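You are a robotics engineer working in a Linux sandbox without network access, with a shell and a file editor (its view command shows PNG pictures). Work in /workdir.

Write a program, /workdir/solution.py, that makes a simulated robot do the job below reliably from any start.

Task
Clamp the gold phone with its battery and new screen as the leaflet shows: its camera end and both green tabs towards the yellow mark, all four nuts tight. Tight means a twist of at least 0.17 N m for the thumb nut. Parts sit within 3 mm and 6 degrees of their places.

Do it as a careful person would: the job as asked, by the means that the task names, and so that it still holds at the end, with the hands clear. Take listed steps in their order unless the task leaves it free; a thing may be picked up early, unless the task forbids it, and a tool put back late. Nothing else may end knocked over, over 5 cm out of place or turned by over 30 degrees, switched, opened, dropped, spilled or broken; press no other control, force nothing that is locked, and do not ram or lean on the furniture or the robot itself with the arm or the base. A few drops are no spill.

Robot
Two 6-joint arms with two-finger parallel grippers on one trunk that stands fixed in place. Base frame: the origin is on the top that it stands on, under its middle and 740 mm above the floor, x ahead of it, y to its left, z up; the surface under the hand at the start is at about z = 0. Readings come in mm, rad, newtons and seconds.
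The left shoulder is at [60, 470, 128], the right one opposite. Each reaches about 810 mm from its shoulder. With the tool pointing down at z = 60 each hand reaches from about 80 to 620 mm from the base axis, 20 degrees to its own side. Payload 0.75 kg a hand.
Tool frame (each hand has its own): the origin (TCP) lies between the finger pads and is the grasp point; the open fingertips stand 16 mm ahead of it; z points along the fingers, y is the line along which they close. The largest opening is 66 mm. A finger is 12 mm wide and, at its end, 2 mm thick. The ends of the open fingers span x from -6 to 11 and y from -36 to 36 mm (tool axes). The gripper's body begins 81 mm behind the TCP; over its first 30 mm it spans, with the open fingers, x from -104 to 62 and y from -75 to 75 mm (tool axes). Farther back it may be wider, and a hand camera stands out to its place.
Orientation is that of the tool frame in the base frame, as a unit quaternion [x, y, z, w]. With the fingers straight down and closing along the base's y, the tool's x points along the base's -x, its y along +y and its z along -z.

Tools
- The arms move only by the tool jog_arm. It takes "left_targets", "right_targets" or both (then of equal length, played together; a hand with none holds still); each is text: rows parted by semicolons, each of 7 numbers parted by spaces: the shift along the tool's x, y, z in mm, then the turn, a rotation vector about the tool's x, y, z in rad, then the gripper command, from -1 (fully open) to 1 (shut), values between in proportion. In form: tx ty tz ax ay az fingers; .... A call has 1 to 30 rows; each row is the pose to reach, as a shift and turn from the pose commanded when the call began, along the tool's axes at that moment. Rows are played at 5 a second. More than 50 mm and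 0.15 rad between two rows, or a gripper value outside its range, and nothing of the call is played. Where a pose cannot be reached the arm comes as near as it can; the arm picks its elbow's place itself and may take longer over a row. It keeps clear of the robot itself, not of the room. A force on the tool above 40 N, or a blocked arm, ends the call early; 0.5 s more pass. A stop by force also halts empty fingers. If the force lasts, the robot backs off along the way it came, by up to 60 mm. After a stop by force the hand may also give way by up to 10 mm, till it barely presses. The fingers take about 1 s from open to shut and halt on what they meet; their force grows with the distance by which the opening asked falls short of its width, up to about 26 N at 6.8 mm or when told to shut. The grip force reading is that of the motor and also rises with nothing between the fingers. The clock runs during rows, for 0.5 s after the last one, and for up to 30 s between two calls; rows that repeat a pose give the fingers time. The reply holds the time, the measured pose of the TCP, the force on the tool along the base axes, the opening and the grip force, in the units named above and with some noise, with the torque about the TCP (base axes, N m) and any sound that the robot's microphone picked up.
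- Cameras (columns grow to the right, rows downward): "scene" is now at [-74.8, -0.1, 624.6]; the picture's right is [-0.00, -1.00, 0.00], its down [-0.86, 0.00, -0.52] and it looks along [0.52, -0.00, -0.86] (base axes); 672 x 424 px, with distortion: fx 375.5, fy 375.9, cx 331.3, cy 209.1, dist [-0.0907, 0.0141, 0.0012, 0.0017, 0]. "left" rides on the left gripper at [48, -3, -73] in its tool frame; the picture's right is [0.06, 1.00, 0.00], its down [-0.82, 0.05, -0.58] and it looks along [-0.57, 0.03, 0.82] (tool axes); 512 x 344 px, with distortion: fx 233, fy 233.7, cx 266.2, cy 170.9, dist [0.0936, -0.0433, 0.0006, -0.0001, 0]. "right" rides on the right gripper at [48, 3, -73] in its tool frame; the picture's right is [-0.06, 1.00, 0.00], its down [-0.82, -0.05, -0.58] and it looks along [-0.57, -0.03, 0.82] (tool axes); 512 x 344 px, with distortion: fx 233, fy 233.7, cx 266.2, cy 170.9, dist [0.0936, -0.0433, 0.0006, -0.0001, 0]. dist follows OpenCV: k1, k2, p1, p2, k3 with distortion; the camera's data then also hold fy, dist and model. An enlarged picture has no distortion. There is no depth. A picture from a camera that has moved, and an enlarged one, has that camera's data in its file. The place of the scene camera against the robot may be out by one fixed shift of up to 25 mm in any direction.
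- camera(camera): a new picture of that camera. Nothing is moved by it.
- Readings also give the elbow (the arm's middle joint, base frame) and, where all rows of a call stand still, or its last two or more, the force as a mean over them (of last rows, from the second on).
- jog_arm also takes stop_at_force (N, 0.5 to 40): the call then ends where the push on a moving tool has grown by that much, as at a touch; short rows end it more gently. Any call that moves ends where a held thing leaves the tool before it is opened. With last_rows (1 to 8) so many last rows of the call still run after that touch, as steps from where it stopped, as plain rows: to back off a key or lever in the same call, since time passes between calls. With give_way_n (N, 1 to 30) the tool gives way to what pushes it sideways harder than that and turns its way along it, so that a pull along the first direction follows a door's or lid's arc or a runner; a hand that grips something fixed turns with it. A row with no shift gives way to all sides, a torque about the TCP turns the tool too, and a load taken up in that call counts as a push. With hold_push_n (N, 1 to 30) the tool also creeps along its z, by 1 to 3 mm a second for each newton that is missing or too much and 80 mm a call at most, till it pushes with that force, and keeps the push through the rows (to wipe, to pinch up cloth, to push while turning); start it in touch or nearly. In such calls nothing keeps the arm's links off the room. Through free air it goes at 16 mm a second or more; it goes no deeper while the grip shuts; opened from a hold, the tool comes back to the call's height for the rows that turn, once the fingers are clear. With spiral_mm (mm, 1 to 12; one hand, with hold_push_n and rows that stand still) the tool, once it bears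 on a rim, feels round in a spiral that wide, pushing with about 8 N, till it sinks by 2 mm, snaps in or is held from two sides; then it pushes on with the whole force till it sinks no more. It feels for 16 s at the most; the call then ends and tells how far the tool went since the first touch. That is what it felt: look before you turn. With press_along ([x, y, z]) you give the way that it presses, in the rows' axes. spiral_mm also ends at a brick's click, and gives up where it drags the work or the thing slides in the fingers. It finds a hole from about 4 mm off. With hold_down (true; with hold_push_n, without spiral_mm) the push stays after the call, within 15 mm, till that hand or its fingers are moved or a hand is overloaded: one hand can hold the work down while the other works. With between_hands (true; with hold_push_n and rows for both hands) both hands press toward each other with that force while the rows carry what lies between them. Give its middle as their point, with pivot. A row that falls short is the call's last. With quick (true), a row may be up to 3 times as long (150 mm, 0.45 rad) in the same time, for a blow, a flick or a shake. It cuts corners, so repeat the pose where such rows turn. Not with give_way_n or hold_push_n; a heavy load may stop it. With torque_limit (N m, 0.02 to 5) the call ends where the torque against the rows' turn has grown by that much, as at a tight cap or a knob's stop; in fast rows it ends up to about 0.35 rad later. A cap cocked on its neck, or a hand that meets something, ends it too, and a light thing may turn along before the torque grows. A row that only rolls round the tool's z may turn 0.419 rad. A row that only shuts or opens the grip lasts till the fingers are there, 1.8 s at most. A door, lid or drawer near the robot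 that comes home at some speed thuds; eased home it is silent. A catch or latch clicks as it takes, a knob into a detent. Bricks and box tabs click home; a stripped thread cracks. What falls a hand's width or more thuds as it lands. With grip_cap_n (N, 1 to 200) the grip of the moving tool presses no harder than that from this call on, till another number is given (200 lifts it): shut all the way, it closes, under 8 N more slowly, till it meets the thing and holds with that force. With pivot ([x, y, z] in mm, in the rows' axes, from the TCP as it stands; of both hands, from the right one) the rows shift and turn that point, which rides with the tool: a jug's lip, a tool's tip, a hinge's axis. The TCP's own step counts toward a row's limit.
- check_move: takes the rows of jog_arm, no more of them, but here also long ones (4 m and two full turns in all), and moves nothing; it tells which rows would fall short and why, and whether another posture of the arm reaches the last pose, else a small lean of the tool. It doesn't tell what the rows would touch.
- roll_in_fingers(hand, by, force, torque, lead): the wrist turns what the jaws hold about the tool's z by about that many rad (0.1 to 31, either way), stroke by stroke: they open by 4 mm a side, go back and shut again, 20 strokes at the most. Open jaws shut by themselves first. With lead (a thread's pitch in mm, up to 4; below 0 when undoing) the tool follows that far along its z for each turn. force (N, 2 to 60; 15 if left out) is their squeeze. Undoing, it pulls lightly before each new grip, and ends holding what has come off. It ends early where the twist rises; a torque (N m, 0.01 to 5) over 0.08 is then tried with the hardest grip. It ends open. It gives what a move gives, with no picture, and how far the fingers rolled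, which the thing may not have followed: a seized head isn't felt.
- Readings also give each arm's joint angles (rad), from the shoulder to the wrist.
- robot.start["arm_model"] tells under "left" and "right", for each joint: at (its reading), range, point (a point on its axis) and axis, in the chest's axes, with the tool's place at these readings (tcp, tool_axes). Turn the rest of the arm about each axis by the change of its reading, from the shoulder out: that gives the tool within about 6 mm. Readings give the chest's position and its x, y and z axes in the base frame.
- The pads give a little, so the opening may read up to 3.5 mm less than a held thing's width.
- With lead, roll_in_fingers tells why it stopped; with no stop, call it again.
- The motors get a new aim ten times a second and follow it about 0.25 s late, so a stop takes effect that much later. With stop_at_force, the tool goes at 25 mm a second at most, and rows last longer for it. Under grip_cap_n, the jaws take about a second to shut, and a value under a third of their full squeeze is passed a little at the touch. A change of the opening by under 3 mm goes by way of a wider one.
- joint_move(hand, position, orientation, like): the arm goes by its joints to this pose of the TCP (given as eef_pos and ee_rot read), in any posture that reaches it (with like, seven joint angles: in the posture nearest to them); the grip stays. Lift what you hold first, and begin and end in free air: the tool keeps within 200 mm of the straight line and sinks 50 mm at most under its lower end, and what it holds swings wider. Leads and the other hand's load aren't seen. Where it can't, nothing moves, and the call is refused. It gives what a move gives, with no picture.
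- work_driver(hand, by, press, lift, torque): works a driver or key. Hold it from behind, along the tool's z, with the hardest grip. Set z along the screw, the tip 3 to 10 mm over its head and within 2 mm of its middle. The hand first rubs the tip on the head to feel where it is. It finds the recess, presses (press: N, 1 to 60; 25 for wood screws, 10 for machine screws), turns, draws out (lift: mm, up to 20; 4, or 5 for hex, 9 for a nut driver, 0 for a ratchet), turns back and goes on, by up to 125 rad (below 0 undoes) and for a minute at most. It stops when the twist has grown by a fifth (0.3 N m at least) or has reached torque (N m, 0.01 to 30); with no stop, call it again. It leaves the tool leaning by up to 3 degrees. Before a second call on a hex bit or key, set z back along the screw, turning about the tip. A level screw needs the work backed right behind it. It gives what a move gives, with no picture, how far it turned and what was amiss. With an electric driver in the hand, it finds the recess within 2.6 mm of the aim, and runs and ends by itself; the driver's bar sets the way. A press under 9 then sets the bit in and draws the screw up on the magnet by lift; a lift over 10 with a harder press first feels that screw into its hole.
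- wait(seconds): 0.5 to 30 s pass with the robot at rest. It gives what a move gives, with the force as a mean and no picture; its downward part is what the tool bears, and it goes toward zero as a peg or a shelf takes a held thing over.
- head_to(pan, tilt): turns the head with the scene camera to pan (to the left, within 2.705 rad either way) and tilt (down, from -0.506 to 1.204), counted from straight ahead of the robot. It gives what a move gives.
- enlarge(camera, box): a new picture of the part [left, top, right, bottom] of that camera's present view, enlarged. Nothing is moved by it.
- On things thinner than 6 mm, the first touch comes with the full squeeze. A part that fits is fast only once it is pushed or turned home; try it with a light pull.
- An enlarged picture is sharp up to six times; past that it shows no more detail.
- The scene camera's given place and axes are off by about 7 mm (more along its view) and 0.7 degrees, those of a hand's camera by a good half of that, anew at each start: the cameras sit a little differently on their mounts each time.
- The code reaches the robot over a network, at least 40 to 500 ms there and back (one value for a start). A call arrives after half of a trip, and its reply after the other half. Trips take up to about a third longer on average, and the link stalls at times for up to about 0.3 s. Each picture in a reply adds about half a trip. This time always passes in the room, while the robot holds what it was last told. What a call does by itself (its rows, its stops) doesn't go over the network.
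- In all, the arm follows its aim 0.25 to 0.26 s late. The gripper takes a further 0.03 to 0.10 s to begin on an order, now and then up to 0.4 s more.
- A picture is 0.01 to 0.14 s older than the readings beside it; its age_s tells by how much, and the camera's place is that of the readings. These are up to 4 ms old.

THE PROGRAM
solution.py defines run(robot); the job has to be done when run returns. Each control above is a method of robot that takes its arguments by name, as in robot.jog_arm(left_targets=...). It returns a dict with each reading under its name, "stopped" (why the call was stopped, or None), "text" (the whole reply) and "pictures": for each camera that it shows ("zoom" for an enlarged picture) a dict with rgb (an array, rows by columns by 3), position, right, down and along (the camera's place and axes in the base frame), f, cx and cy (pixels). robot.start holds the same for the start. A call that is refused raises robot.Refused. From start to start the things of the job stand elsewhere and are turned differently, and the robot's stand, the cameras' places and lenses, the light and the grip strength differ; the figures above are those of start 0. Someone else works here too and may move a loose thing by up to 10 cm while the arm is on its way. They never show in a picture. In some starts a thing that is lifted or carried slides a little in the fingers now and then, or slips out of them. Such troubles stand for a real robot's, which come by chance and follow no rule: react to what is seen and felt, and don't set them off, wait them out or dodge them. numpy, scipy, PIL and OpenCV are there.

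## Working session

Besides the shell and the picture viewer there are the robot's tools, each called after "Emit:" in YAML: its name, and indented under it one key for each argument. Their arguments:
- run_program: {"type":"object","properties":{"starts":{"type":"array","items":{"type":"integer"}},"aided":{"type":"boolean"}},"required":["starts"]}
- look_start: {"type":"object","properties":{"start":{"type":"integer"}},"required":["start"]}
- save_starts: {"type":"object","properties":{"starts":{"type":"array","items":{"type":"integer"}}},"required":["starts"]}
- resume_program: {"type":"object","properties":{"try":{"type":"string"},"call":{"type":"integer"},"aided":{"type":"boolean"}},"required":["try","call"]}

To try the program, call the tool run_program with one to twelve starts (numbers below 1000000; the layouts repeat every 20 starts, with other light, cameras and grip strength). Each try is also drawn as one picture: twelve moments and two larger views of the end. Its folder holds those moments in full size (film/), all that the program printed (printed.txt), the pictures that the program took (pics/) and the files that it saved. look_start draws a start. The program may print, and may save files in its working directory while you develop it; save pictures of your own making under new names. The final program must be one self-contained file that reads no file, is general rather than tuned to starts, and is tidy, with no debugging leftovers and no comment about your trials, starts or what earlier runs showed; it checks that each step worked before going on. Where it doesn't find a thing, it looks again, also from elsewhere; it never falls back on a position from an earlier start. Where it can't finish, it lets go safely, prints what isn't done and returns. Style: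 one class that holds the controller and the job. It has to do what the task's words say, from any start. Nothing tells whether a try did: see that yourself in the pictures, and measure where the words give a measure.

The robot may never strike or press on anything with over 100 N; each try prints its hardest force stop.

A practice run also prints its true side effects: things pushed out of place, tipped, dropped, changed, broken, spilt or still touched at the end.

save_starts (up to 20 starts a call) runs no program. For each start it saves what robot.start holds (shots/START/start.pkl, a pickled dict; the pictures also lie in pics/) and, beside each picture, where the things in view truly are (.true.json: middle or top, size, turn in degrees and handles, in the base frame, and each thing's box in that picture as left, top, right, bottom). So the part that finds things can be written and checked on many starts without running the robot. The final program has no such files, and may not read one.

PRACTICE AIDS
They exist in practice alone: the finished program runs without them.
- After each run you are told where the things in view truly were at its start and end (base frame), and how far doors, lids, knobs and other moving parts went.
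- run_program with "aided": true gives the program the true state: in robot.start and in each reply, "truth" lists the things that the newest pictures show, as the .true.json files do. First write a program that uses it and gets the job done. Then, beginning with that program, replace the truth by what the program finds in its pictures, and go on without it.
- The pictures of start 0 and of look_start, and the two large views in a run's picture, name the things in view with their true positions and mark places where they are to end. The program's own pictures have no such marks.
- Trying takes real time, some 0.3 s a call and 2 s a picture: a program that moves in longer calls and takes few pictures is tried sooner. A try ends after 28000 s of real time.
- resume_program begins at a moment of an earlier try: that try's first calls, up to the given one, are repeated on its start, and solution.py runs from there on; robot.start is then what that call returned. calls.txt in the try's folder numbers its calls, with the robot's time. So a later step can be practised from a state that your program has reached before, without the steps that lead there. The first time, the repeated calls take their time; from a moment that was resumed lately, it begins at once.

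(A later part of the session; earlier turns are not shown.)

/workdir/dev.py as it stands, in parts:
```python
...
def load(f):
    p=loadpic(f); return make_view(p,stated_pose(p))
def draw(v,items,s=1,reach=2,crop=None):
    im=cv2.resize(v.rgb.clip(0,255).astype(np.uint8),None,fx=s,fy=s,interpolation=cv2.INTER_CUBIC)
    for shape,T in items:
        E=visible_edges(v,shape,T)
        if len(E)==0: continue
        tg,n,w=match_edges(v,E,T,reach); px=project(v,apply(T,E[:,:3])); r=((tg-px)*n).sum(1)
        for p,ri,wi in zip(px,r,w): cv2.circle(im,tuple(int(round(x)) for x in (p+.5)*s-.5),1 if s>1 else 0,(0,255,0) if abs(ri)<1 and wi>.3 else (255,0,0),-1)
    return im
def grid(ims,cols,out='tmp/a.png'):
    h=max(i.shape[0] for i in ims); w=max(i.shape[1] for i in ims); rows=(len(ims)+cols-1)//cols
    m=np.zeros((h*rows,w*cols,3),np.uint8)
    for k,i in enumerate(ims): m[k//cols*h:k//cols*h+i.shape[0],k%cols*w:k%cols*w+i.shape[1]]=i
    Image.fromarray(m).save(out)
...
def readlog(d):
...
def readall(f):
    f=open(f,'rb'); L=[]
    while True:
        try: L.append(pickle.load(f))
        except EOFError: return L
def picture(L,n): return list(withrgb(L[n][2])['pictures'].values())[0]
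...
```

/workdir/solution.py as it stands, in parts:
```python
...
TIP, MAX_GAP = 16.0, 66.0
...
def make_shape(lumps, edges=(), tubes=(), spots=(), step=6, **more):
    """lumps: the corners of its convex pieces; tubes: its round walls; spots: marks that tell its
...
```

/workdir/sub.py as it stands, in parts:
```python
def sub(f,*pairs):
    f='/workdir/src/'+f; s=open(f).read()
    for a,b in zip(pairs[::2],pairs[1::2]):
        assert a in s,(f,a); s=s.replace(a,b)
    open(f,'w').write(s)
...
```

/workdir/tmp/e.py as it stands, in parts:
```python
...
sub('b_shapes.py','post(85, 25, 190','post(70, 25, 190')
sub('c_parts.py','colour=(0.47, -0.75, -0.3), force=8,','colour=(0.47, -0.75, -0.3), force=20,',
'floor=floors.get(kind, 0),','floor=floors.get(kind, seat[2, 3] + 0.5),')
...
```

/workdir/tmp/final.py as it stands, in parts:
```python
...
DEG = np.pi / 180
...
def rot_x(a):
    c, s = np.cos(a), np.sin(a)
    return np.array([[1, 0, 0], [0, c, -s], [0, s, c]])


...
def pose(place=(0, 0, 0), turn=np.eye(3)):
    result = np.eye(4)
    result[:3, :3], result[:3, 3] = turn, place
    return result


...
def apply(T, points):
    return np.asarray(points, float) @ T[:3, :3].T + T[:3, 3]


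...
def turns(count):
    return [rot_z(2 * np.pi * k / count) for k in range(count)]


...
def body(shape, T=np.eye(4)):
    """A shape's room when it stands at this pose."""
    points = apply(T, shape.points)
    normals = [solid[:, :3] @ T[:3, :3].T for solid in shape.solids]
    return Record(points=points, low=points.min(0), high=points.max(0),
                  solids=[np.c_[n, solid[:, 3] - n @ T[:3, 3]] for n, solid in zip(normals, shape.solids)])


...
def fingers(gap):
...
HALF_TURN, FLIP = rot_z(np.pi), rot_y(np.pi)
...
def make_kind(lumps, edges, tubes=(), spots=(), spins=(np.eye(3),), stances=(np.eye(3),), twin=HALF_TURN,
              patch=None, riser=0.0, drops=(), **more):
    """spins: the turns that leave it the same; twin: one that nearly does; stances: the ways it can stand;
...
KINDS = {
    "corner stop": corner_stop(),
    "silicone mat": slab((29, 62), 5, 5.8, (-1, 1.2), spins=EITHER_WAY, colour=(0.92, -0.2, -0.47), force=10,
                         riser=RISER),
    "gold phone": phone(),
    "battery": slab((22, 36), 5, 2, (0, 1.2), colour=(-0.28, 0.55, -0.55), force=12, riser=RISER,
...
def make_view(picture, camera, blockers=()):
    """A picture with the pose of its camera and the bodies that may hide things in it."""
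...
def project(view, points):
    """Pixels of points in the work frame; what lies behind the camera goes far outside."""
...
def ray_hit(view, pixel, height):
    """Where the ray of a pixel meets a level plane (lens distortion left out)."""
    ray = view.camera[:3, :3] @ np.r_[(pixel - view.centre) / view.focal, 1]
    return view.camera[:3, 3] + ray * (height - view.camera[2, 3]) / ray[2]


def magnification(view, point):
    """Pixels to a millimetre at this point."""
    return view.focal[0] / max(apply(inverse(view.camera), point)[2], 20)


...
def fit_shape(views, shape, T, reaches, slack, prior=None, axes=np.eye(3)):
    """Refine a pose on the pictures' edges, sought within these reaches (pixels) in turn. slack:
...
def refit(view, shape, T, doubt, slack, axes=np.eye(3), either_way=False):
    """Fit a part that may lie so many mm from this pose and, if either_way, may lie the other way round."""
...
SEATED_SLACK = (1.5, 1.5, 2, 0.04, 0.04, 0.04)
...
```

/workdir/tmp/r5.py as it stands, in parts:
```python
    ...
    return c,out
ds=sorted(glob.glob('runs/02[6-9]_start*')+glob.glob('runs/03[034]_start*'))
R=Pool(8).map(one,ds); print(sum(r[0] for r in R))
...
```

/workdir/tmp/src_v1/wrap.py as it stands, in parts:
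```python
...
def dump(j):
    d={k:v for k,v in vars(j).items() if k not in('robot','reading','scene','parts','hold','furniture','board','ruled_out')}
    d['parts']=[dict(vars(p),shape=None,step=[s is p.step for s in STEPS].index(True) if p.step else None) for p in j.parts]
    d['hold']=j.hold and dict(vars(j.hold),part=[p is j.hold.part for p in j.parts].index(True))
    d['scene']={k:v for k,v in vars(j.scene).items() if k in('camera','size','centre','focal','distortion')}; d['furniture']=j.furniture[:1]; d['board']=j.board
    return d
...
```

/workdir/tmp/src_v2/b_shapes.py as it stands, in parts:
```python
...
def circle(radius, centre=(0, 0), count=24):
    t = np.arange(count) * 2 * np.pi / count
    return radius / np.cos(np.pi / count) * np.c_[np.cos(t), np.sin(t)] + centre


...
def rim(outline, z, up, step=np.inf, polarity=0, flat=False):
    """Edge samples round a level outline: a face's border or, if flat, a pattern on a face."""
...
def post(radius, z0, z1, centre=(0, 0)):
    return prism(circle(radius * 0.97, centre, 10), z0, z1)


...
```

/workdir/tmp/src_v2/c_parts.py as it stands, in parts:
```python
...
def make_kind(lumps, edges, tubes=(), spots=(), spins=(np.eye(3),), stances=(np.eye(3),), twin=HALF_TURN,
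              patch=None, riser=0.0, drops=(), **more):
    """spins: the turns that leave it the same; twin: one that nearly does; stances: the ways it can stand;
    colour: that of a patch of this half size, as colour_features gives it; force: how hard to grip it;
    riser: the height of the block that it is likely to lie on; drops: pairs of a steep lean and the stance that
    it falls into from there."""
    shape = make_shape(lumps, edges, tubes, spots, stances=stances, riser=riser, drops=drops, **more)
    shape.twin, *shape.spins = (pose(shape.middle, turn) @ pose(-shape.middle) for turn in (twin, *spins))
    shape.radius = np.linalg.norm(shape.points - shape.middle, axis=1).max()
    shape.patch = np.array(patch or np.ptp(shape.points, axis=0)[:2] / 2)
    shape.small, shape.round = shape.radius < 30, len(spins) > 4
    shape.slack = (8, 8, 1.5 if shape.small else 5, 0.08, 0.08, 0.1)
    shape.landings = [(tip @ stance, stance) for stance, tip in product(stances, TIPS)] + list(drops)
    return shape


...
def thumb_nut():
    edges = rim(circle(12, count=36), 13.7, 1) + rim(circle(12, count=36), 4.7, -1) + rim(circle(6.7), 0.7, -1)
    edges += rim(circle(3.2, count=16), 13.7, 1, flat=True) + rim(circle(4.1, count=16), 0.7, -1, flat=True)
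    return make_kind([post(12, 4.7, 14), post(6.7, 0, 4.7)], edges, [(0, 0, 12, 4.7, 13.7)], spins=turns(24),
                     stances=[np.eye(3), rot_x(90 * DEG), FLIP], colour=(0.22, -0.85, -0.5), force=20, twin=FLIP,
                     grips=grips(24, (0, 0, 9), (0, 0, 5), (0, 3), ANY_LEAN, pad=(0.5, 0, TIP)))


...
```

View /workdir/tmp/b.png

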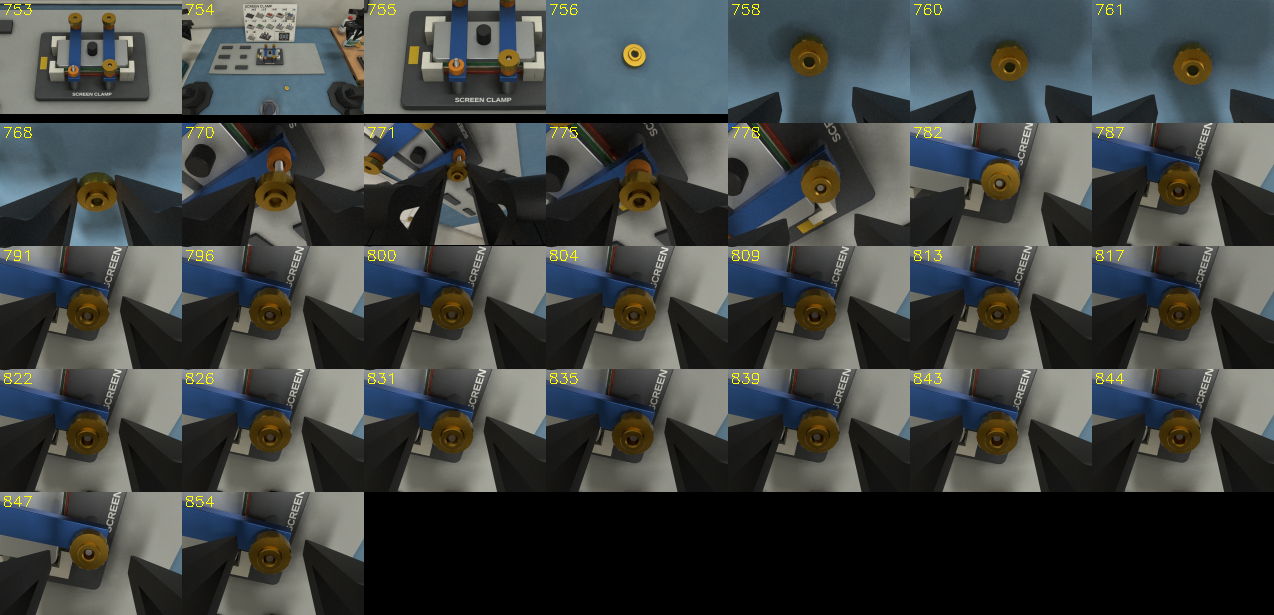

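View /workdir/tmp/a.png

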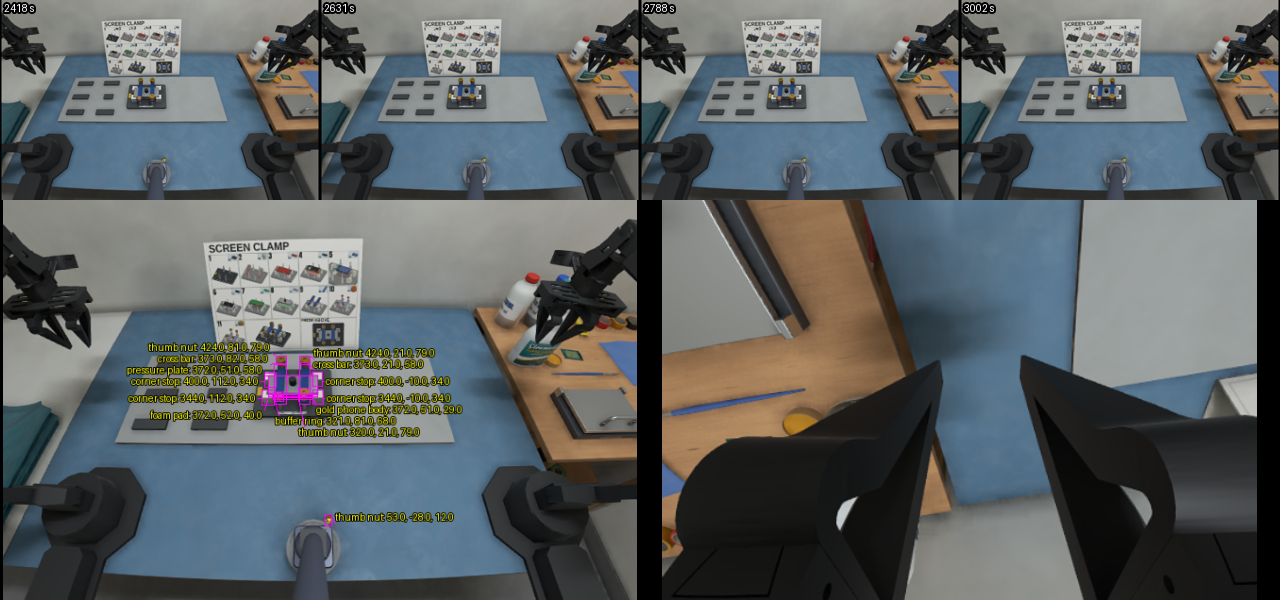

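```bash
cd /workdir && sed -n '/^def make_view/,$p' src/d_pictures.py | head -230; cat dev.py | head -60; ls runs/035_start148/pics | grep -E "^(756|758|760|761|768|778|782|844|847)_"; cat runs/035_start148/pics/758_*.json
```

```text
def make_view(picture, camera, blockers=()):
    """A picture with the pose of its camera and the bodies that may hide things in it."""
    smooth = cv2.GaussianBlur(picture["rgb"].astype(np.float32), (0, 0), 0.7)
    return Record(rgb=smooth, image=np.sqrt(smooth + 8), camera=camera, blockers=list(blockers), slopes={},
                  size=np.array(smooth.shape[1::-1]), centre=np.array([picture["cx"], picture["cy"]]),
                  focal=np.array([picture["f"], picture.get("fy", picture["f"])]),
                  distortion=np.array(picture.get("dist", np.zeros(5)), float))


def stated_pose(picture):
    axes = np.array([picture["right"], picture["down"], picture["along"]], float).T
    return pose(picture["position"], rot(rotvec(axes)))


def project(view, points):
    """Pixels of points in the work frame; what lies behind the camera goes far outside."""
    local = apply(inverse(view.camera), points)
    depth = np.maximum(local[..., 2], 1.0)
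    x, y = local[..., 0] / depth, local[..., 1] / depth
    k1, k2, p1, p2 = view.distortion[:4]
    r2 = np.minimum(x * x + y * y, 2.2)
    gain = 1 + k1 * r2 + k2 * r2 * r2
    pixels = np.stack([x * gain + 2 * p1 * x * y + p2 * (r2 + 2 * x * x),
                       y * gain + p1 * (r2 + 2 * y * y) + 2 * p2 * x * y], -1) * view.focal + view.centre
    return np.where(local[..., 2:] > 10, pixels, -1e4)


def ray_hit(view, pixel, height):
    """Where the ray of a pixel meets a level plane (lens distortion left out)."""
    ray = view.camera[:3, :3] @ np.r_[(pixel - view.centre) / view.focal, 1]
    return view.camera[:3, 3] + ray * (height - view.camera[2, 3]) / ray[2]


def magnification(view, point):
    """Pixels to a millimetre at this point."""
    return view.focal[0] / max(apply(inverse(view.camera), point)[2], 20)


def inside(view, pixels, border=3):
    return ((pixels > border) & (pixels < view.size - 1 - border)).all(-1)


def sample(image, pixels):
    pixels = pixels.astype(np.float32)
    return cv2.remap(image, pixels[..., 0], pixels[..., 1], cv2.INTER_LINEAR, borderMode=cv2.BORDER_REPLICATE)


def hidden(points, eye, bodies, grow):
    """Which points have one of the bodies, grown by so much, between them and the eye."""
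    result = np.zeros(len(points), bool)
    middle = points.sum(0) / max(len(points), 1)
    way, spread = unit(eye - middle), np.linalg.norm(points - middle, axis=1).max(initial=0)
    for other in bodies:
        offset = (other.low + other.high) / 2 - middle
        apart = np.linalg.norm(offset - way * max(offset @ way, 0)) - np.linalg.norm(other.high - other.low) / 2
        for solid in other.solids if apart < spread + 1 else ():
            enter, leave = passage(points, eye - points, solid, grow)
            result |= np.maximum(enter, 0) < np.minimum(leave, 1)
    return result


def in_sight(view, shape, T, points):
    """Which of these points of a shape the view shows."""
    eye, placed = view.camera[:3, 3], apply(T, points)
    own = Record(solids=shape.solids, low=shape.points.min(0), high=shape.points.max(0))
    return (inside(view, project(view, placed)) & ~hidden(points, apply(inverse(T), eye), [own], -0.5)
            & ~hidden(placed, eye, view.blockers, 0.7))


def visible_edges(view, shape, T):
    """The shape's edge samples that the view shows, with its round walls' outlines added."""
    eye = apply(inverse(T), view.camera[:3, 3])
    edges = shape.edges
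    toward = unit(eye - edges[:, :3])
    facing = np.maximum((toward * edges[:, 6:9]).sum(1), (toward * edges[:, 9:12]).sum(1))
    edges = [edges[facing > 0.1]]
    for x, y, radius, z0, z1 in shape.tubes:
        dx, dy = eye[:2] - (x, y)
        for side in (1, -1) if np.hypot(dx, dy) > 1.5 * radius else ():
            normal = rot_z(np.arctan2(dy, dx) + side * np.arccos(radius / np.hypot(dx, dy)))[:, 0]
            foot = radius * normal + (x, y, 0)
            edges.append(line(foot + UP * (z0 + 1), foot + UP * (z1 - 1), normal, normal, 2))
    edges = np.vstack(edges)
    return edges[in_sight(view, shape, T, edges[:, :3])]


def outline_normals(view, edges, T):
    pixels = project(view, apply(T, edges[:, :3]))
    along = unit(project(view, apply(T, edges[:, :3] + 0.3 * edges[:, 3:6])) - pixels)
    outward = project(view, apply(T, edges[:, :3] + 0.3 * edges[:, 9:12])) - pixels
    normals = np.c_[along[:, 1], -along[:, 0]]
    return pixels, normals * np.where((outward * normals).sum(1) < 0, -1, 1)[:, None]


def edge_strength(change, polarity):
    return np.where(polarity * change.sum(-1) > 0, 0, np.linalg.norm(change, axis=-1))


def match_edges(view, edges, T, reach):
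    """For each sample the nearest clear edge within reach pixels: its place, normal and weight."""
    pixels, normals = outline_normals(view, edges, T)
    steps = np.arange(-reach - 1.5, reach + 1.6, 0.5)
    across = pixels[:, None] + steps[None, :, None] * normals[:, None]
    along = (normals[:, ::-1] * (1, -1))[:, None]
    profile = np.mean([sample(view.image, across + k * along) for k in (-1.5, -0.5, 0.5, 1.5)], axis=0)
    strength, steps = edge_strength(profile[:, 2:] - profile[:, :-2], edges[:, 12:]), steps[1:-1]
    middle = strength[:, 1:-1]
    peaks = (middle >= strength[:, 2:]) & (middle > strength[:, :-2])
    merit = peaks * np.minimum(middle, 1.2) * np.exp(-0.75 * (steps[1:-1] / reach) ** 2)
    best, rows = merit.argmax(1) + 1, np.arange(len(edges))
    a, b, c = (strength[rows, best + k] for k in (-1, 0, 1))
    offset = steps[best] + np.clip(0.25 * (a - c) / np.minimum(a - 2 * b + c, -1e-6), -0.5, 0.5)
    weight = np.clip((b - 0.12) / 0.25, 0, 1) * (merit.max(1) > 0)
    return pixels + offset[:, None] * normals, normals, weight


def spot_evidence(view, shape, T):
    """From 1 if the shape's marks show where this pose has them to -1 if they don't; 0 if unseen."""
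    votes = []
    for mark, plain, up, colour in shape.spots:
        points = np.array([mark, plain], float)
        facing = up * unit(apply(inverse(T), view.camera[:3, 3]) - mark)[2] > 0.2
        if facing and in_sight(view, shape, T, points).all():
            patch = apply(T, points[:, None] + block((-1.2, 0, 1.2), (-1.2, 0, 1.2), [0]))
            marked, unmarked = (sample(view.image, project(view, patch)) @ colour).max(1)
            votes.append(np.clip(marked - unmarked - 1, -1, 1))
    return np.mean(votes or 0)


def fit_shape(views, shape, T, reaches, slack, prior=None, axes=np.eye(3)):
    """Refine a pose on the pictures' edges, sought within these reaches (pixels) in turn. slack:
    how far it may lie from the prior, along and about the axes. The score is the share of edges found."""
    prior = T if prior is None else prior
    stiffness = np.diag(1 / np.square(slack))
    for reach in reaches:
        seen = [(view, visible_edges(view, shape, T)) for view in views]
        seen = [(view, edges) for view, edges in seen if len(edges) >= 12]
        if not seen:
            return Record(pose=T, score=0.0, merit=0.0, count=0.0, information=stiffness)
        matches = [match_edges(view, edges, T, reach) for view, edges in seen]
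        targets, normals, weight = (np.concatenate(column) for column in zip(*matches))
        for _ in range(3):
            trials = [T] + [displaced(T, nudge * 1e-3, axes) for nudge in np.eye(6)]
            pixels = np.hstack([project(view, np.array([apply(trial, edges[:, :3]) for trial in trials]))
                                for view, edges in seen])
            miss = ((targets - pixels[0]) * normals).sum(1)
            jacobian = ((pixels[1:] - pixels[0]) * normals).sum(2).T / 1e-3
            trusted = 0.3 * jacobian.T * weight / (1 + (miss / (0.35 * reach)) ** 2) ** 2
            step = np.linalg.solve(trusted @ jacobian + stiffness,
                                   trusted @ miss + stiffness @ deviation(T, prior, axes))
            T = displaced(T, step, axes)
    found = weight * np.exp(-((miss - jacobian @ step) / (0.5 * reaches[-1])) ** 2)
    return Record(pose=T, score=found.mean(), count=found.sum(), information=trusted @ jacobian,
                  merit=found.mean() + 0.2 * spot_evidence(views[0], shape, T))


def search_shape(view, shape, poses, radius, blur, keep):
    """Slide each trial pose over the picture by up to radius pixels; return the best few."""
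    if blur not in view.slopes:
        soft = cv2.GaussianBlur(view.image, (0, 0), blur) * (blur / 8)
        view.slopes[blur] = [cv2.Sobel(soft, -1, *order) for order in ((1, 0), (0, 1))]
    grid = np.linspace(-radius, radius, 2 * int(radius / blur / 1.2) + 3)
    shifts = np.array([shift for shift in product(grid, grid) if np.hypot(*shift) <= radius * 1.1])
    results = []
    for T in poses:
        edges = visible_edges(view, shape, T)
        if len(edges) < 12:
            continue
        edges = edges[np.linspace(0, len(edges) - 1, min(len(edges), 110)).astype(int)]
        pixels, normals = outline_normals(view, edges, T)
        slid = pixels + shifts[:, None]
        change = sum(sample(slope, slid) * normals[:, [k]] for k, slope in enumerate(view.slopes[blur]))
        merit = (np.tanh(edge_strength(change, edges[:, 12]) / 0.9) * inside(view, slid)).mean(1)
        anchor = apply(T, edges[:, :3].mean(0))
        pixel = project(view, anchor)
        move = ray_hit(view, pixel + shifts[merit.argmax()], anchor[2]) - ray_hit(view, pixel, anchor[2])
        results.append((merit.max(), pose(move) @ T))
    return [T for _, T in sorted(results, key=lambda result: -result[0])[:keep]]


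def polish(view, shape, best, reaches, slack, axes):
    """Fit again from beside, before and behind, since a fit can lock on to a neighbouring edge."""
    size = 7 / magnification(view, apply(best.pose, shape.middle))
    depth = unit(apply(best.pose, shape.middle) - view.camera[:3, 3]) * min(2 * max(slack[:3]), 3 * size)
    nudges = [np.zeros(3), depth, -depth] + [turn[:, 0] * size for turn in turns(4)]
    while best.score < 0.85:
        again = max((fit_shape([view], shape, pose(nudge) @ best.pose, reaches, slack, best.pose, axes)
                     for nudge in nudges), key=lambda fit: fit.merit)
        if again.merit < best.merit + 0.02:
            break
        best = again
    return best


def locate(view, shape, poses, radius, blur, slack, keep=4, axes=np.eye(3)):
    """The best fit that a search from these trial poses leads to."""
    reaches = [reach for reach in (12, 8, 5, 3) if reach <= 3 * blur] + [2, 2]
    best = Record(pose=poses[0], score=0.0, merit=0.0, count=0.0)
    for T in search_shape(view, shape, poses, radius, blur, keep):
        best = max(best, fit_shape([view], shape, T, reaches, slack, axes=axes), key=lambda fit: fit.merit)
    while True:
        again = fit_shape([view], shape, best.pose, reaches[:1] + reaches, slack, axes=axes)
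        if again.merit < best.merit + 0.02:
            return best
        best = again


def refit(view, shape, T, doubt, slack, axes=np.eye(3), either_way=False):
    """Fit a part that may lie so many mm from this pose and, if either_way, may lie the other way round."""
    scale = magnification(view, apply(T, shape.middle))
    reaches = (max(3 * scale // 2, 4), 4, 3, 2, 2)
    axis = axes[:, np.argmax(slack[3:])] * max(slack[3:])
    trials = [displaced(T, np.r_[axes[:, 2] * slack[2] * depth, axis * k])
              for depth, k in product((0, -1.6, 1.6), np.linspace(-1.5, 1.5, 7))]
    close = fit_shape([view], shape, T, reaches, slack, axes=axes)
    found = locate(view, shape, trials, doubt * scale, max(2, scale), slack, 6, axes)
    fit = polish(view, shape, found if found.score > close.score + 0.04 else close, reaches[1:], slack, axes)
    fit = fit if fit.count > 0.8 * close.count else close
    if either_way and fit.merit < 0.9:
        twin = refit(view, shape, fit.pose @ shape.twin, 4, slack, axes)
        return twin if twin.merit > fit.merit + (0.04 if shape.round else 0.12) else fit
    return fit


def peaks(response, places, spacing, count):
    """The places of a map's highest values, with the values, at least spacing apart."""
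    response, result = response.copy(), []
    for _ in range(count):
        best = np.unravel_index(response.argmax(), response.shape)
        result.append((places[best], response[best]))
import sys, json, glob, pickle
from PIL import Image
import os,time
os.system('cat /workdir/src/[a-h]_*.py > /workdir/tmp/final.py')
exec(compile(open('/workdir/tmp/final.py').read(),'/workdir/tmp/final.py','exec'))
np.set_printoptions(precision=2,suppress=True,linewidth=200)
def loadpic(f):
    p=json.load(open(f[:-4]+'.json')); p['rgb']=np.array(Image.open(f).convert('RGB')); return p
def load(f):
    p=loadpic(f); return make_view(p,stated_pose(p))
def draw(v,items,s=1,reach=2,crop=None):
    im=cv2.resize(v.rgb.clip(0,255).astype(np.uint8),None,fx=s,fy=s,interpolation=cv2.INTER_CUBIC)
    for shape,T in items:
        E=visible_edges(v,shape,T)
        if len(E)==0: continue
        tg,n,w=match_edges(v,E,T,reach); px=project(v,apply(T,E[:,:3])); r=((tg-px)*n).sum(1)
        for p,ri,wi in zip(px,r,w): cv2.circle(im,tuple(int(round(x)) for x in (p+.5)*s-.5),1 if s>1 else 0,(0,255,0) if abs(ri)<1 and wi>.3 else (255,0,0),-1)
    return im
def grid(ims,cols,out='tmp/a.png'):
    h=max(i.shape[0] for i in ims); w=max(i.shape[1] for i in ims); rows=(len(ims)+cols-1)//cols
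    m=np.zeros((h*rows,w*cols,3),np.uint8)
    for k,i in enumerate(ims): m[k//cols*h:k//cols*h+i.shape[0],k%cols*w:k%cols*w+i.shape[1]]=i
    Image.fromarray(m).save(out)
def geofit(maker,G,data,keys,reaches=(5,4,3,2.5,2,2)):
    from scipy.spatial import cKDTree
    G=dict(G)
    for reach in reaches:
        A=np.eye(len(keys))*1.0; B=np.zeros(len(keys))
        for d in data:
            kw=d[3] if len(d)>3 else {}
            sh=maker(**G,**kw); shp=[maker(**dict(G,**{k:G[k]+1e-3}),**kw) for k in keys]
            v=d[0]; T=d[1]=fit_shape([v],sh,d[1],(reach,reach),d[2]).pose
            E=visible_edges(v,sh,T); tg,n,w=match_edges(v,E,T,reach); px=project(v,apply(T,E[:,:3])); r=((tg-px)*n).sum(1); W=w/(1+(r/(.4*reach))**2)**2
            Jg=[]
            for s in shp:
                E2=visible_edges(v,s,T); dd,i=cKDTree(E2[:,:6]).query(E[:,:6])
                Jg.append(np.where(dd<.01,((project(v,apply(T,E2[i,:3]))-px)*n).sum(1)*1e3,0))
            Jg=np.array(Jg).T
            J=np.stack([((project(v,apply(displaced(T,u*1e-3),E[:,:3]))-px)*n).sum(1)*1e3 for u in np.eye(6)],1)
            Jg=Jg-J@np.linalg.solve((J.T*W)@J+np.diag(1/np.square(d[2])),(J.T*W)@Jg)
            A+=(Jg.T*W)@Jg; B+=(Jg.T*W)@r
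        for k,dx in zip(keys,np.linalg.solve(A,B)): G[k]+=dx
    print({k:round(float(G[k]),2) for k in keys})
    return G

def readlog(d):
    L=[]; f=open(d+'/log.pkl','rb')
    while True:
        try: L.append(pickle.load(f))
        except EOFError: break
    fs=[x for x in sorted(glob.glob(d+'/pics/*.png'),key=lambda x:int(x.split('/')[-1].split('_')[0])) if not x.split('/')[-1].startswith('000_')]; k=0
    for n,a,r in L:
        for c,p in r.get('pictures',{}).items():
            if n=='start': p['file']=d+f'/pics/000_{c}.png'
            elif k<len(fs): p['file']=fs[k]; k+=1
    return L
def withrgb(r):
    r=dict(r); r['pictures']={c:dict(p,rgb=np.array(Image.open(p['file']).convert('RGB'))) for c,p in r.get('pictures',{}).items()}; return r
class EndOfLog(BaseException): pass
class Replay:
756_zoom.json
756_zoom.png
758_zoom.json
758_zoom.png
760_zoom.json
760_zoom.png
761_zoom.json
761_zoom.png
768_zoom.json
768_zoom.png
778_zoom.json
778_zoom.png
782_zoom.json
782_zoom.png
844_zoom.json
844_zoom.png
847_zoom.json
847_zoom.png
{"position": [139.3, -178.4, 125.5], "right": [-0.9849, -0.1624, 0.06], "down": [-0.058, 0.636, 0.7696], "along": [-0.1631, 0.7544, -0.6357], "f": 537.9, "cx": 258.5, "cy": 382.0, "age_s": 0.035}
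```

```bash
cd /workdir && cat > tmp/u1.py <<'E'
from dev import *
sh=KINDS['thumb nut']; d='runs/035_start148/pics/'; ims=[]
for n,z in ((756,7),(758,7),(760,7),(761,7),(778,85),(782,85),(844,85),(847,85)):
    v=load(d+f'{n}_zoom.png'); rgb=v.rgb; m=(rgb[...,0]>1.25*rgb[...,1])&(rgb[...,1]>2*rgb[...,2])&(rgb[...,1]>0.55*rgb[...,0])
    if n==756: m=rgb[...,0]>1.5*rgb[...,2]
    k,lab,st,ce=cv2.connectedComponentsWithStats(m.astype(np.uint8)); c=ce[1+st[1:,4].argmax()]
    p=ray_hit(v,c,z); out=[]
    for turn in (np.eye(3),FLIP):
        T=pose(p,turn)@pose(-sh.middle)
        f=refit(v,sh,T,6,(8,8,6,0.08,0.08,0.1)); f=refit(v,sh,f.pose,3,sh.slack); out.append((round(f.score,2),round(f.count),apply(f.pose,sh.middle).round(1).tolist(),f.pose[:3,2].round(2).tolist()))
        im=draw(v,[(sh,f.pose)],2); cx,cy=(c*2).astype(int); r=int(magnification(v,p)*2*19); im=cv2.resize(cv2.getRectSubPix(im,(2*r,2*r),(float(cx),float(cy))),(310,310),interpolation=cv2.INTER_AREA); ims.append(im)
    print(n,round(magnification(v,p),1),*out)
grid(ims,4)
E
python3 -m tmp.u1
```

```text
756 3.4 (np.float64(0.73), 52, [134.0, -95.1, 3.4], [0.0, 0.0, 1.0]) (np.float64(0.83), 66, [134.3, -95.2, 7.0], [-0.01, 0.01, -1.0])
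758 4.3 (np.float64(0.7), 50, [128.8, -115.8, 2.8], [0.03, 0.0, 1.0]) (np.float64(0.67), 53, [128.8, -115.4, 6.2], [-0.0, 0.05, -1.0])
760 4.3 (np.float64(0.67), 47, [127.2, -118.4, 1.4], [0.04, 0.01, 1.0]) (np.float64(0.69), 54, [127.3, -118.7, 6.4], [-0.06, -0.02, -1.0])
761 4.5 (np.float64(0.67), 48, [127.1, -118.5, 1.6], [0.03, 0.01, 1.0]) (np.float64(0.72), 57, [127.2, -118.7, 6.7], [-0.04, -0.04, -1.0])
778 4.7 (np.float64(0.67), 48, [315.4, 21.2, 76.6], [0.06, 0.02, 1.0]) (np.float64(0.67), 53, [315.7, 21.1, 80.8], [-0.02, 0.03, -1.0])
782 4.5 (np.float64(0.71), 50, [326.7, 38.8, 78.7], [-0.01, -0.04, 1.0]) (np.float64(0.69), 54, [326.5, 38.3, 83.8], [-0.03, 0.01, -1.0])
844 5.0 (np.float64(0.64), 45, [326.5, 37.1, 78.0], [-0.01, -0.04, 1.0]) (np.float64(0.77), 61, [326.6, 36.7, 82.8], [0.0, 0.03, -1.0])
847 4.5 (np.float64(0.72), 50, [326.9, 39.9, 77.9], [0.01, -0.05, 1.0]) (np.float64(0.74), 58, [326.8, 39.1, 83.8], [-0.04, 0.03, -1.0])
```

View /workdir/tmp/a.png

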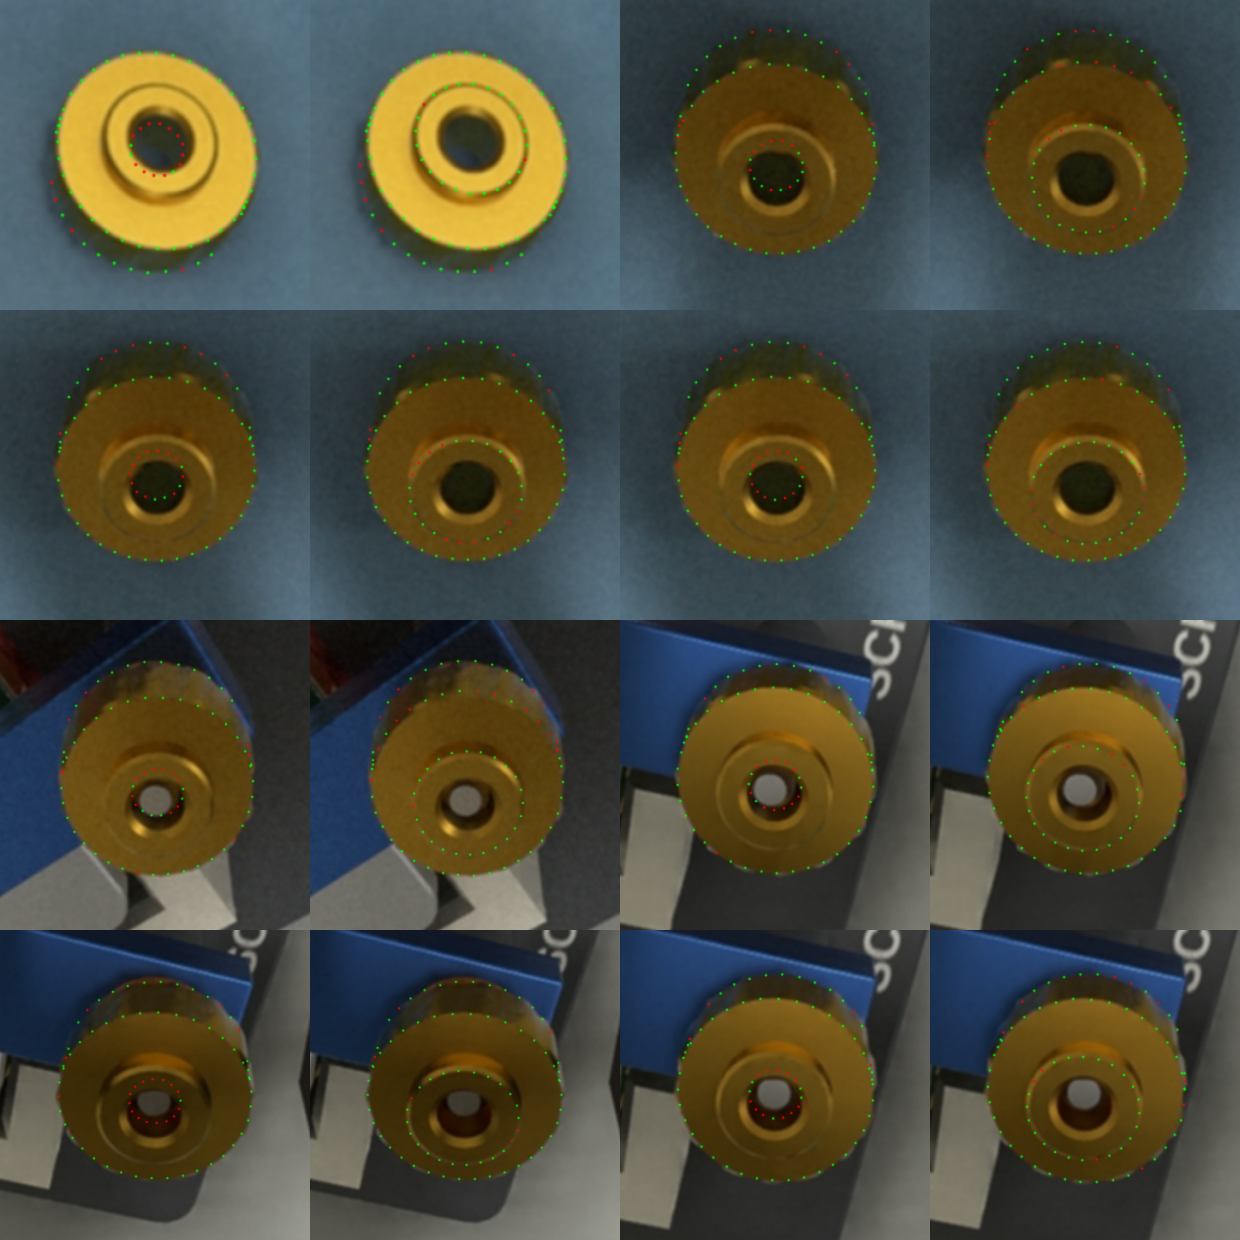

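```bash
cd /workdir && cat > tmp/u2.py <<'E'
from dev import *
from multiprocessing import Pool
def nut(r,z,pol):
    edges = rim(circle(12, count=36), 13.7, 1) + rim(circle(12, count=36), 4.7, -1) + rim(circle(6.7), 0.7, -1)
    edges += rim(circle(3.2, count=16), 13.7, 1, flat=True) + rim(circle(r, count=16), z, -1, polarity=pol, flat=True)
    return make_kind([post(12, 4.7, 14), post(6.7, 0, 4.7)], edges, [(0, 0, 12, 4.7, 13.7)], spins=turns(24),
                     stances=[np.eye(3), rot_x(90 * DEG), FLIP], colour=(0.22, -0.85, -0.5), force=20, twin=FLIP, grips=[])
sh=KINDS['thumb nut']; d='runs/035_start148/pics/'; D=[]
for n,z in ((756,7),(758,7),(760,7),(761,7),(778,85),(782,85),(844,85),(847,85)):
    v=load(d+f'{n}_zoom.png'); rgb=v.rgb; m=(rgb[...,0]>1.25*rgb[...,1])&(rgb[...,1]>2*rgb[...,2])&(rgb[...,1]>0.55*rgb[...,0])
    if n==756: m=rgb[...,0]>1.5*rgb[...,2]
    k,lab,st,ce=cv2.connectedComponentsWithStats(m.astype(np.uint8)); c=ce[1+st[1:,4].argmax()]
    T=pose(ray_hit(v,c,z))@pose(-sh.middle)
    f=refit(v,sh,T,6,(8,8,6,0.08,0.08,0.1)); f=refit(v,sh,f.pose,3,sh.slack); D.append((v,f.pose,f.score))
print(np.array([x[2] for x in D]))
def one(a):
    s=nut(*a); return a,np.array([refit(v,s,T@s.twin,4,s.slack).score for v,T,_ in D])
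for a,r in Pool(2).map(one,[(r,0.4,p) for r in (3.2,3.4,3.6,4.1) for p in (0,-1)]): print(a,r,r.mean().round(3))
E
python3 -m tmp.u2; sed -n '/^def rim/,/^def uprights/p' src/b_shapes.py; sed -n '60,110p' dev.py
```

```text
[0.73 0.7  0.67 0.67 0.67 0.71 0.64 0.72]
(3.2, 0.4, 0) [0.69 0.55 0.59 0.53 0.56 0.65 0.68 0.72] 0.622
(3.2, 0.4, -1) [0.72 0.54 0.59 0.54 0.56 0.67 0.65 0.7 ] 0.621
(3.4, 0.4, 0) [0.7  0.57 0.55 0.57 0.53 0.66 0.63 0.69] 0.611
(3.4, 0.4, -1) [0.71 0.57 0.55 0.57 0.62 0.64 0.62 0.66] 0.617
(3.6, 0.4, 0) [0.72 0.52 0.51 0.51 0.51 0.61 0.59 0.66] 0.58
(3.6, 0.4, -1) [0.7  0.52 0.51 0.52 0.57 0.61 0.57 0.64] 0.58
(4.1, 0.4, 0) [0.81 0.49 0.67 0.65 0.63 0.66 0.39 0.73] 0.629
(4.1, 0.4, -1) [0.81 0.5  0.58 0.45 0.53 0.58 0.61 0.64] 0.589
def rim(outline, z, up, step=np.inf, polarity=0, flat=False):
    """Edge samples round a level outline: a face's border or, if flat, a pattern on a face."""
    rows = []
    for a, b in zip(outline, np.roll(outline, -1, 0)):
        outward = unit(np.array([b[1] - a[1], a[0] - b[0], 0.0])) * (0.05 if flat else 1)
        rows += line((*a, z), (*b, z), (0, 0, up), outward, step, polarity)
    return rows


def uprights(outline, z0, z1, step):
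class Replay:
    class Refused(Exception): pass
    def __init__(s,d): s.L=readlog(d); s.start=withrgb(s.L[0][2]); s.n=0
    def __getattr__(s,name):
        def f(**k):
            s.n+=1
            if s.n>=len(s.L) or s.L[s.n][0]!=name: raise EndOfLog(s.n,name)
            if 'refused' in s.L[s.n][2]: raise s.Refused(s.L[s.n][2]['refused'])
            return withrgb(s.L[s.n][2])
        return f
def readall(f):
    f=open(f,'rb'); L=[]
    while True:
        try: L.append(pickle.load(f))
        except EOFError: return L
def picture(L,n): return list(withrgb(L[n][2])['pictures'].values())[0]
def showfits(d,ns,cols=3,s=1,extra=[]):
    L=readlog(d); ims=[]
    for n,kind,T0,T,cam,tool,gap,held,score in readall(d+'/fits.pkl'):
        if n in ns:
            v=make_view(picture(L,n),cam,[body(fingers(round(gap)),tool)]); im=draw(v,[(KINDS[kind],T)]+extra,2); cv2.putText(im,f'{n} {score:.2f}',(4,24),0,.9,(255,255,0),2); ims.append(cv2.resize(im,None,fx=s/2,fy=s/2,interpolation=cv2.INTER_AREA))
    grid(ims,cols)
def startkey(n): return tuple(pickle.load(open(f'shots/{n}/start.pkl','rb'))['right_eef_pos'])
def restore(j,d):
    d=dict(d); d['parts']=[Record(**dict(p,shape=KINDS[p['kind']],step=None if p['step'] is None else STEPS[p['step']])) for p in d['parts']]
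    d['hold']=d['hold'] and Record(**dict(d['hold'],part=d['parts'][d['hold']['part']])); d['scene']=Record(**d['scene'])
    d['furniture']=d['furniture']+[body(s,d['origin']) for s in TRUNK]; vars(j).update(d)
def job(d,n=None,L=None):
    L=L or readlog(d); S=readall(d+'/states.pkl'); s=[s for s in S if n is None or s[0]<=n][-1]
    j=ClampJob(Record(start=withrgb(L[0][2]))); restore(j,s[1]); j.reading=[r for _,_,r in L[:(n or s[0])+1] if 'left_eef_pos' in r][-1]; return j
def deg(x): return (np.array(x)*[1,1,1,57.3,57.3,57.3]).round(2)
def closefits(d,ns,L=None,s=3,half=75):
    L=L or readlog(d); ims=[]
    for n,kind,T0,T,cam,tool,gap,held,score in readall(d+'/fits.pkl'):
        if n in ns:
            v=make_view(picture(L,n),cam,[body(fingers(round(gap)),tool)]); im=draw(v,[(KINDS[kind],T)],s)
            c=(project(v,apply(T,KINDS[kind].middle))*s).astype(int).clip(half*s,np.array(im.shape[1::-1])-half*s); im=im[c[1]-half*s:c[1]+half*s,c[0]-half*s:c[0]+half*s].copy()
            cv2.putText(im,f'{d[-2:]} {n} {score:.2f}',(4,24),0,.7,(255,255,0),2); ims.append(im)
    return ims
```

```bash
cd /workdir && cat > tmp/u3.py <<'E'
from dev import *
from multiprocessing import Pool
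sh=KINDS['thumb nut']
def one(d):
    if not os.path.exists(d+'/fits.pkl'): return []
    L=readlog(d); out=[]; prev=None; last=-9
    for n,kind,T0,T,cam,tool,gap,held,score in readall(d+'/fits.pkl'):
        if kind!='thumb nut': continue
        first=prev is True and not held; prev=held
        if held or abs(T[2,2])<0.9 or score<0.45 or not(first or T[2,3]<40): continue
        v=make_view(picture(L,n),cam,[body(fingers(round(gap)),tool)])
        slack=SEATED_SLACK if T[2,3]>40 else sh.slack
        a=fit_shape([v],sh,T,(2,2),slack); b=refit(v,sh,T@sh.twin,4,slack)
        if T[2,2]<0: a,b=b,a
        m=magnification(v,apply(T,sh.middle)); c=project(v,apply(T,sh.middle)); r=int(m*17)
        crop=cv2.resize(cv2.getRectSubPix(v.rgb.clip(0,255).astype(np.uint8),(2*r,2*r),tuple(map(float,c))),(106,106),interpolation=cv2.INTER_AREA)
        out.append(dict(d=d,n=n,z=T[2,3],was=T[2,2],up=a.score,down=b.score,cu=a.count,cd=b.count,crop=crop,scene=gap==9,Tu=a.pose,Td=b.pose,cam=cam,tool=tool,gap=gap))
    return out
ds=sorted(glob.glob('runs/02[5-9]_start*')+glob.glob('runs/03[034]_start*'))[::-1]
R=[]; t=time.time()
with Pool(2) as p:
    for r in p.imap_unordered(one,ds):
        R+=r
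        if time.time()-t>120: break
pickle.dump(R,open('tmp/u3.pkl','wb')); print(len(R),len({r['d'] for r in R}),len(ds))
R.sort(key=lambda r:r['up']-r['down']); ims=[]
for r in R[:96]:
    im=r['crop'].copy(); cv2.putText(im,f"{r['up']:.2f} {r['down']-r['up']:+.2f}",(1,11),0,.42,(0,255,0) if r['was']>0 else (255,80,255),1); ims.append(im)
grid(ims,12)
print(np.histogram([r['down']-r['up'] for r in R],np.arange(-.5,.41,.05)))
E
python3 -m tmp.u3
```

```text
513 64 86
(array([  0,   0,  16,  35, 302, 143,   8,   0,   0,   1,   1,   3,   1,   0,   0,   0,   0,   0]), array([-0.5 , -0.45, -0.4 , -0.35, -0.3 , -0.25, -0.2 , -0.15, -0.1 , -0.05, -0.  ,  0.05,  0.1 ,  0.15,  0.2 ,  0.25,  0.3 ,  0.35,  0.4 ]))
```

View /workdir/tmp/a.png

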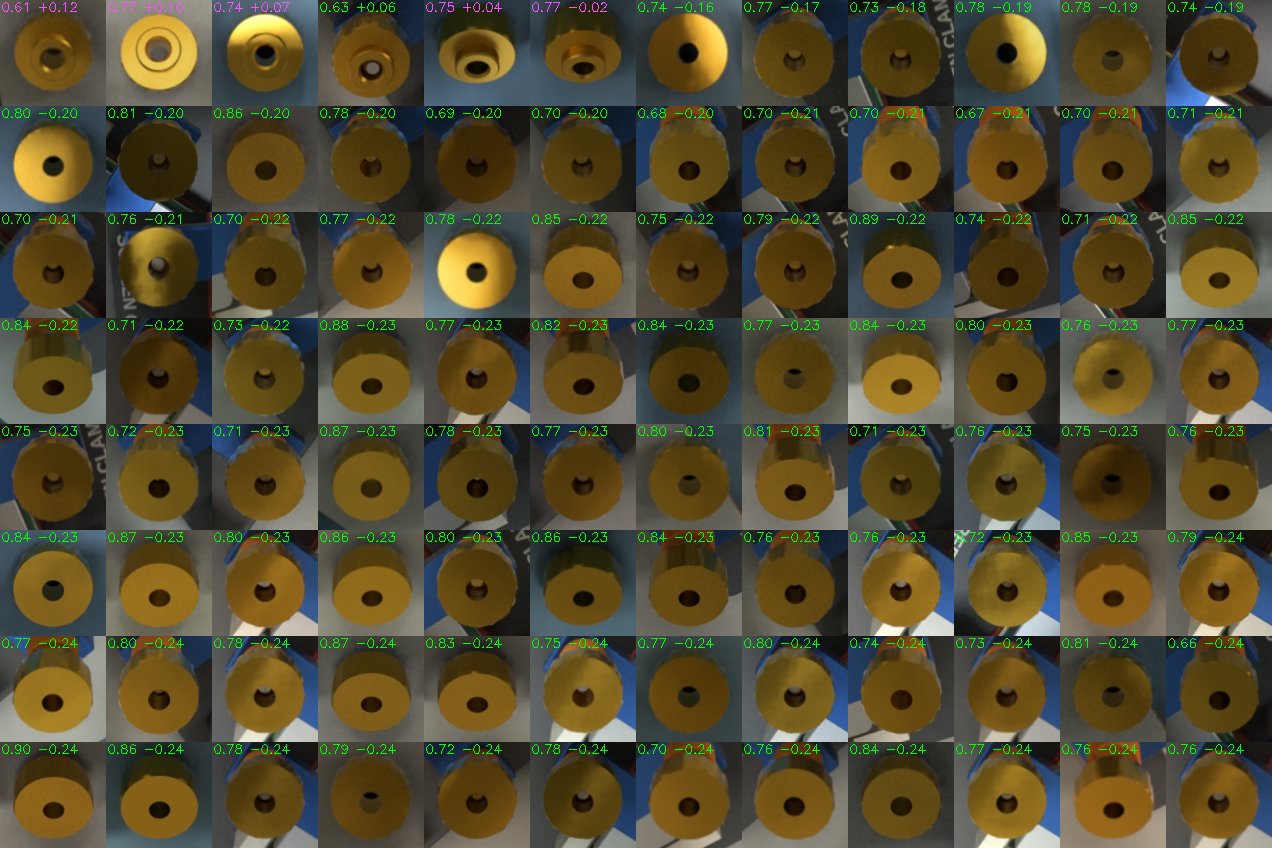

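```bash
cd /workdir && python3 - <<'E'
from sub import sub
sub('d_pictures.py', """def refit(view, shape, T, doubt, slack, axes=np.eye(3), either_way=False):""",
'''def twin_margin(shape, T):
    """By how much the twin of a pose must fit better than the pose itself to be believed."""
    if shape.handicap and abs(T[2, 2]) > 0.9:
        return -shape.handicap * np.sign(T[2, 2])
    return 0.04 if shape.round else 0.12


def refit(view, shape, T, doubt, slack, axes=np.eye(3), either_way=False):''',
"""fit.merit + (0.04 if shape.round else 0.12) else fit""", """fit.merit + twin_margin(shape, fit.pose) else fit""")
sub('c_parts.py', """patch=None, riser=0.0, drops=(), **more):""", """patch=None, riser=0.0, drops=(), handicap=0.0, **more):""",
'''    it falls into from there."""
    shape = make_shape(lumps, edges, tubes, spots, stances=stances, riser=riser, drops=drops, **more)''',
'''    it falls into from there; handicap: by how much it fits worse upside down, where its edges are fainter."""
    shape = make_shape(lumps, edges, tubes, spots, stances=stances, riser=riser, drops=drops, handicap=handicap, **more)''',
"""ANY_LEAN, pad=(0.5, 0, TIP)))""", """ANY_LEAN, pad=(0.5, 0, TIP)), handicap=0.09)""")
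E
./build.sh; awk 'length>120' solution.py | wc -l; diff tmp/final_v2.py solution.py; grep -n "either_way" solution.py
ls runs/035_start151/pics | grep png | tail -130 | head -45 | tr '\n' ' '; python3 -m tmp.v1 runs/035_start151 690 800 7
```

```text
0
368c368
<               patch=None, riser=0.0, drops=(), **more):
---
>               patch=None, riser=0.0, drops=(), handicap=0.0, **more):
372,373c372,373
<     it falls into from there."""
<     shape = make_shape(lumps, edges, tubes, spots, stances=stances, riser=riser, drops=drops, **more)
---
>     it falls into from there; handicap: by how much it fits worse upside down, where its edges are fainter."""
>     shape = make_shape(lumps, edges, tubes, spots, stances=stances, riser=riser, drops=drops, handicap=handicap, **more)
456c456
<                      grips=grips(24, (0, 0, 9), (0, 0, 5), (0, 3), ANY_LEAN, pad=(0.5, 0, TIP)))
---
>                      grips=grips(24, (0, 0, 9), (0, 0, 5), (0, 3), ANY_LEAN, pad=(0.5, 0, TIP)), handicap=0.09)
711a712,718
> def twin_margin(shape, T):
>     """By how much the twin of a pose must fit better than the pose itself to be believed."""
>     if shape.handicap and abs(T[2, 2]) > 0.9:
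>         return -shape.handicap * np.sign(T[2, 2])
>     return 0.04 if shape.round else 0.12
> 
> 
725c732
<         return twin if twin.merit > fit.merit + (0.04 if shape.round else 0.12) else fit
---
>         return twin if twin.merit > fit.merit + twin_margin(shape, fit.pose) else fit
719:def refit(view, shape, T, doubt, slack, axes=np.eye(3), either_way=False):
720:    """Fit a part that may lie so many mm from this pose and, if either_way, may lie the other way round."""
730:    if either_way and fit.merit < 0.9:
1541:        fit = self.sight(hand, part, 16, part.shape.slack, either_way=True)
1693:        fit = self.sight(hand, part, 6, SEATED_SLACK, either_way=not part.shape.round)
1782:            nut.step, nut.pose = None, self.sight(hand, nut, 6, SEATED_SLACK, either_way=True).pose
428_zoom.png 430_zoom.png 431_left.png 438_zoom.png 440_zoom.png 443_zoom.png 448_zoom.png 453_zoom.png 455_zoom.png 456_right.png 463_zoom.png 465_zoom.png 469_zoom.png 473_zoom.png 477_zoom.png 482_zoom.png 484_zoom.png 485_right.png 492_zoom.png 494_zoom.png 497_zoom.png 500_zoom.png 506_zoom.png 508_zoom.png 509_right.png 516_zoom.png 518_zoom.png 521_zoom.png 525_zoom.png 530_zoom.png 532_zoom.png 534_left.png 540_zoom.png 542_zoom.png 545_zoom.png 549_zoom.png 555_zoom.png 557_zoom.png 558_right.png 565_zoom.png 568_zoom.png 572_zoom.png 579_zoom.png 590_zoom.png 594_zoom.png 
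```

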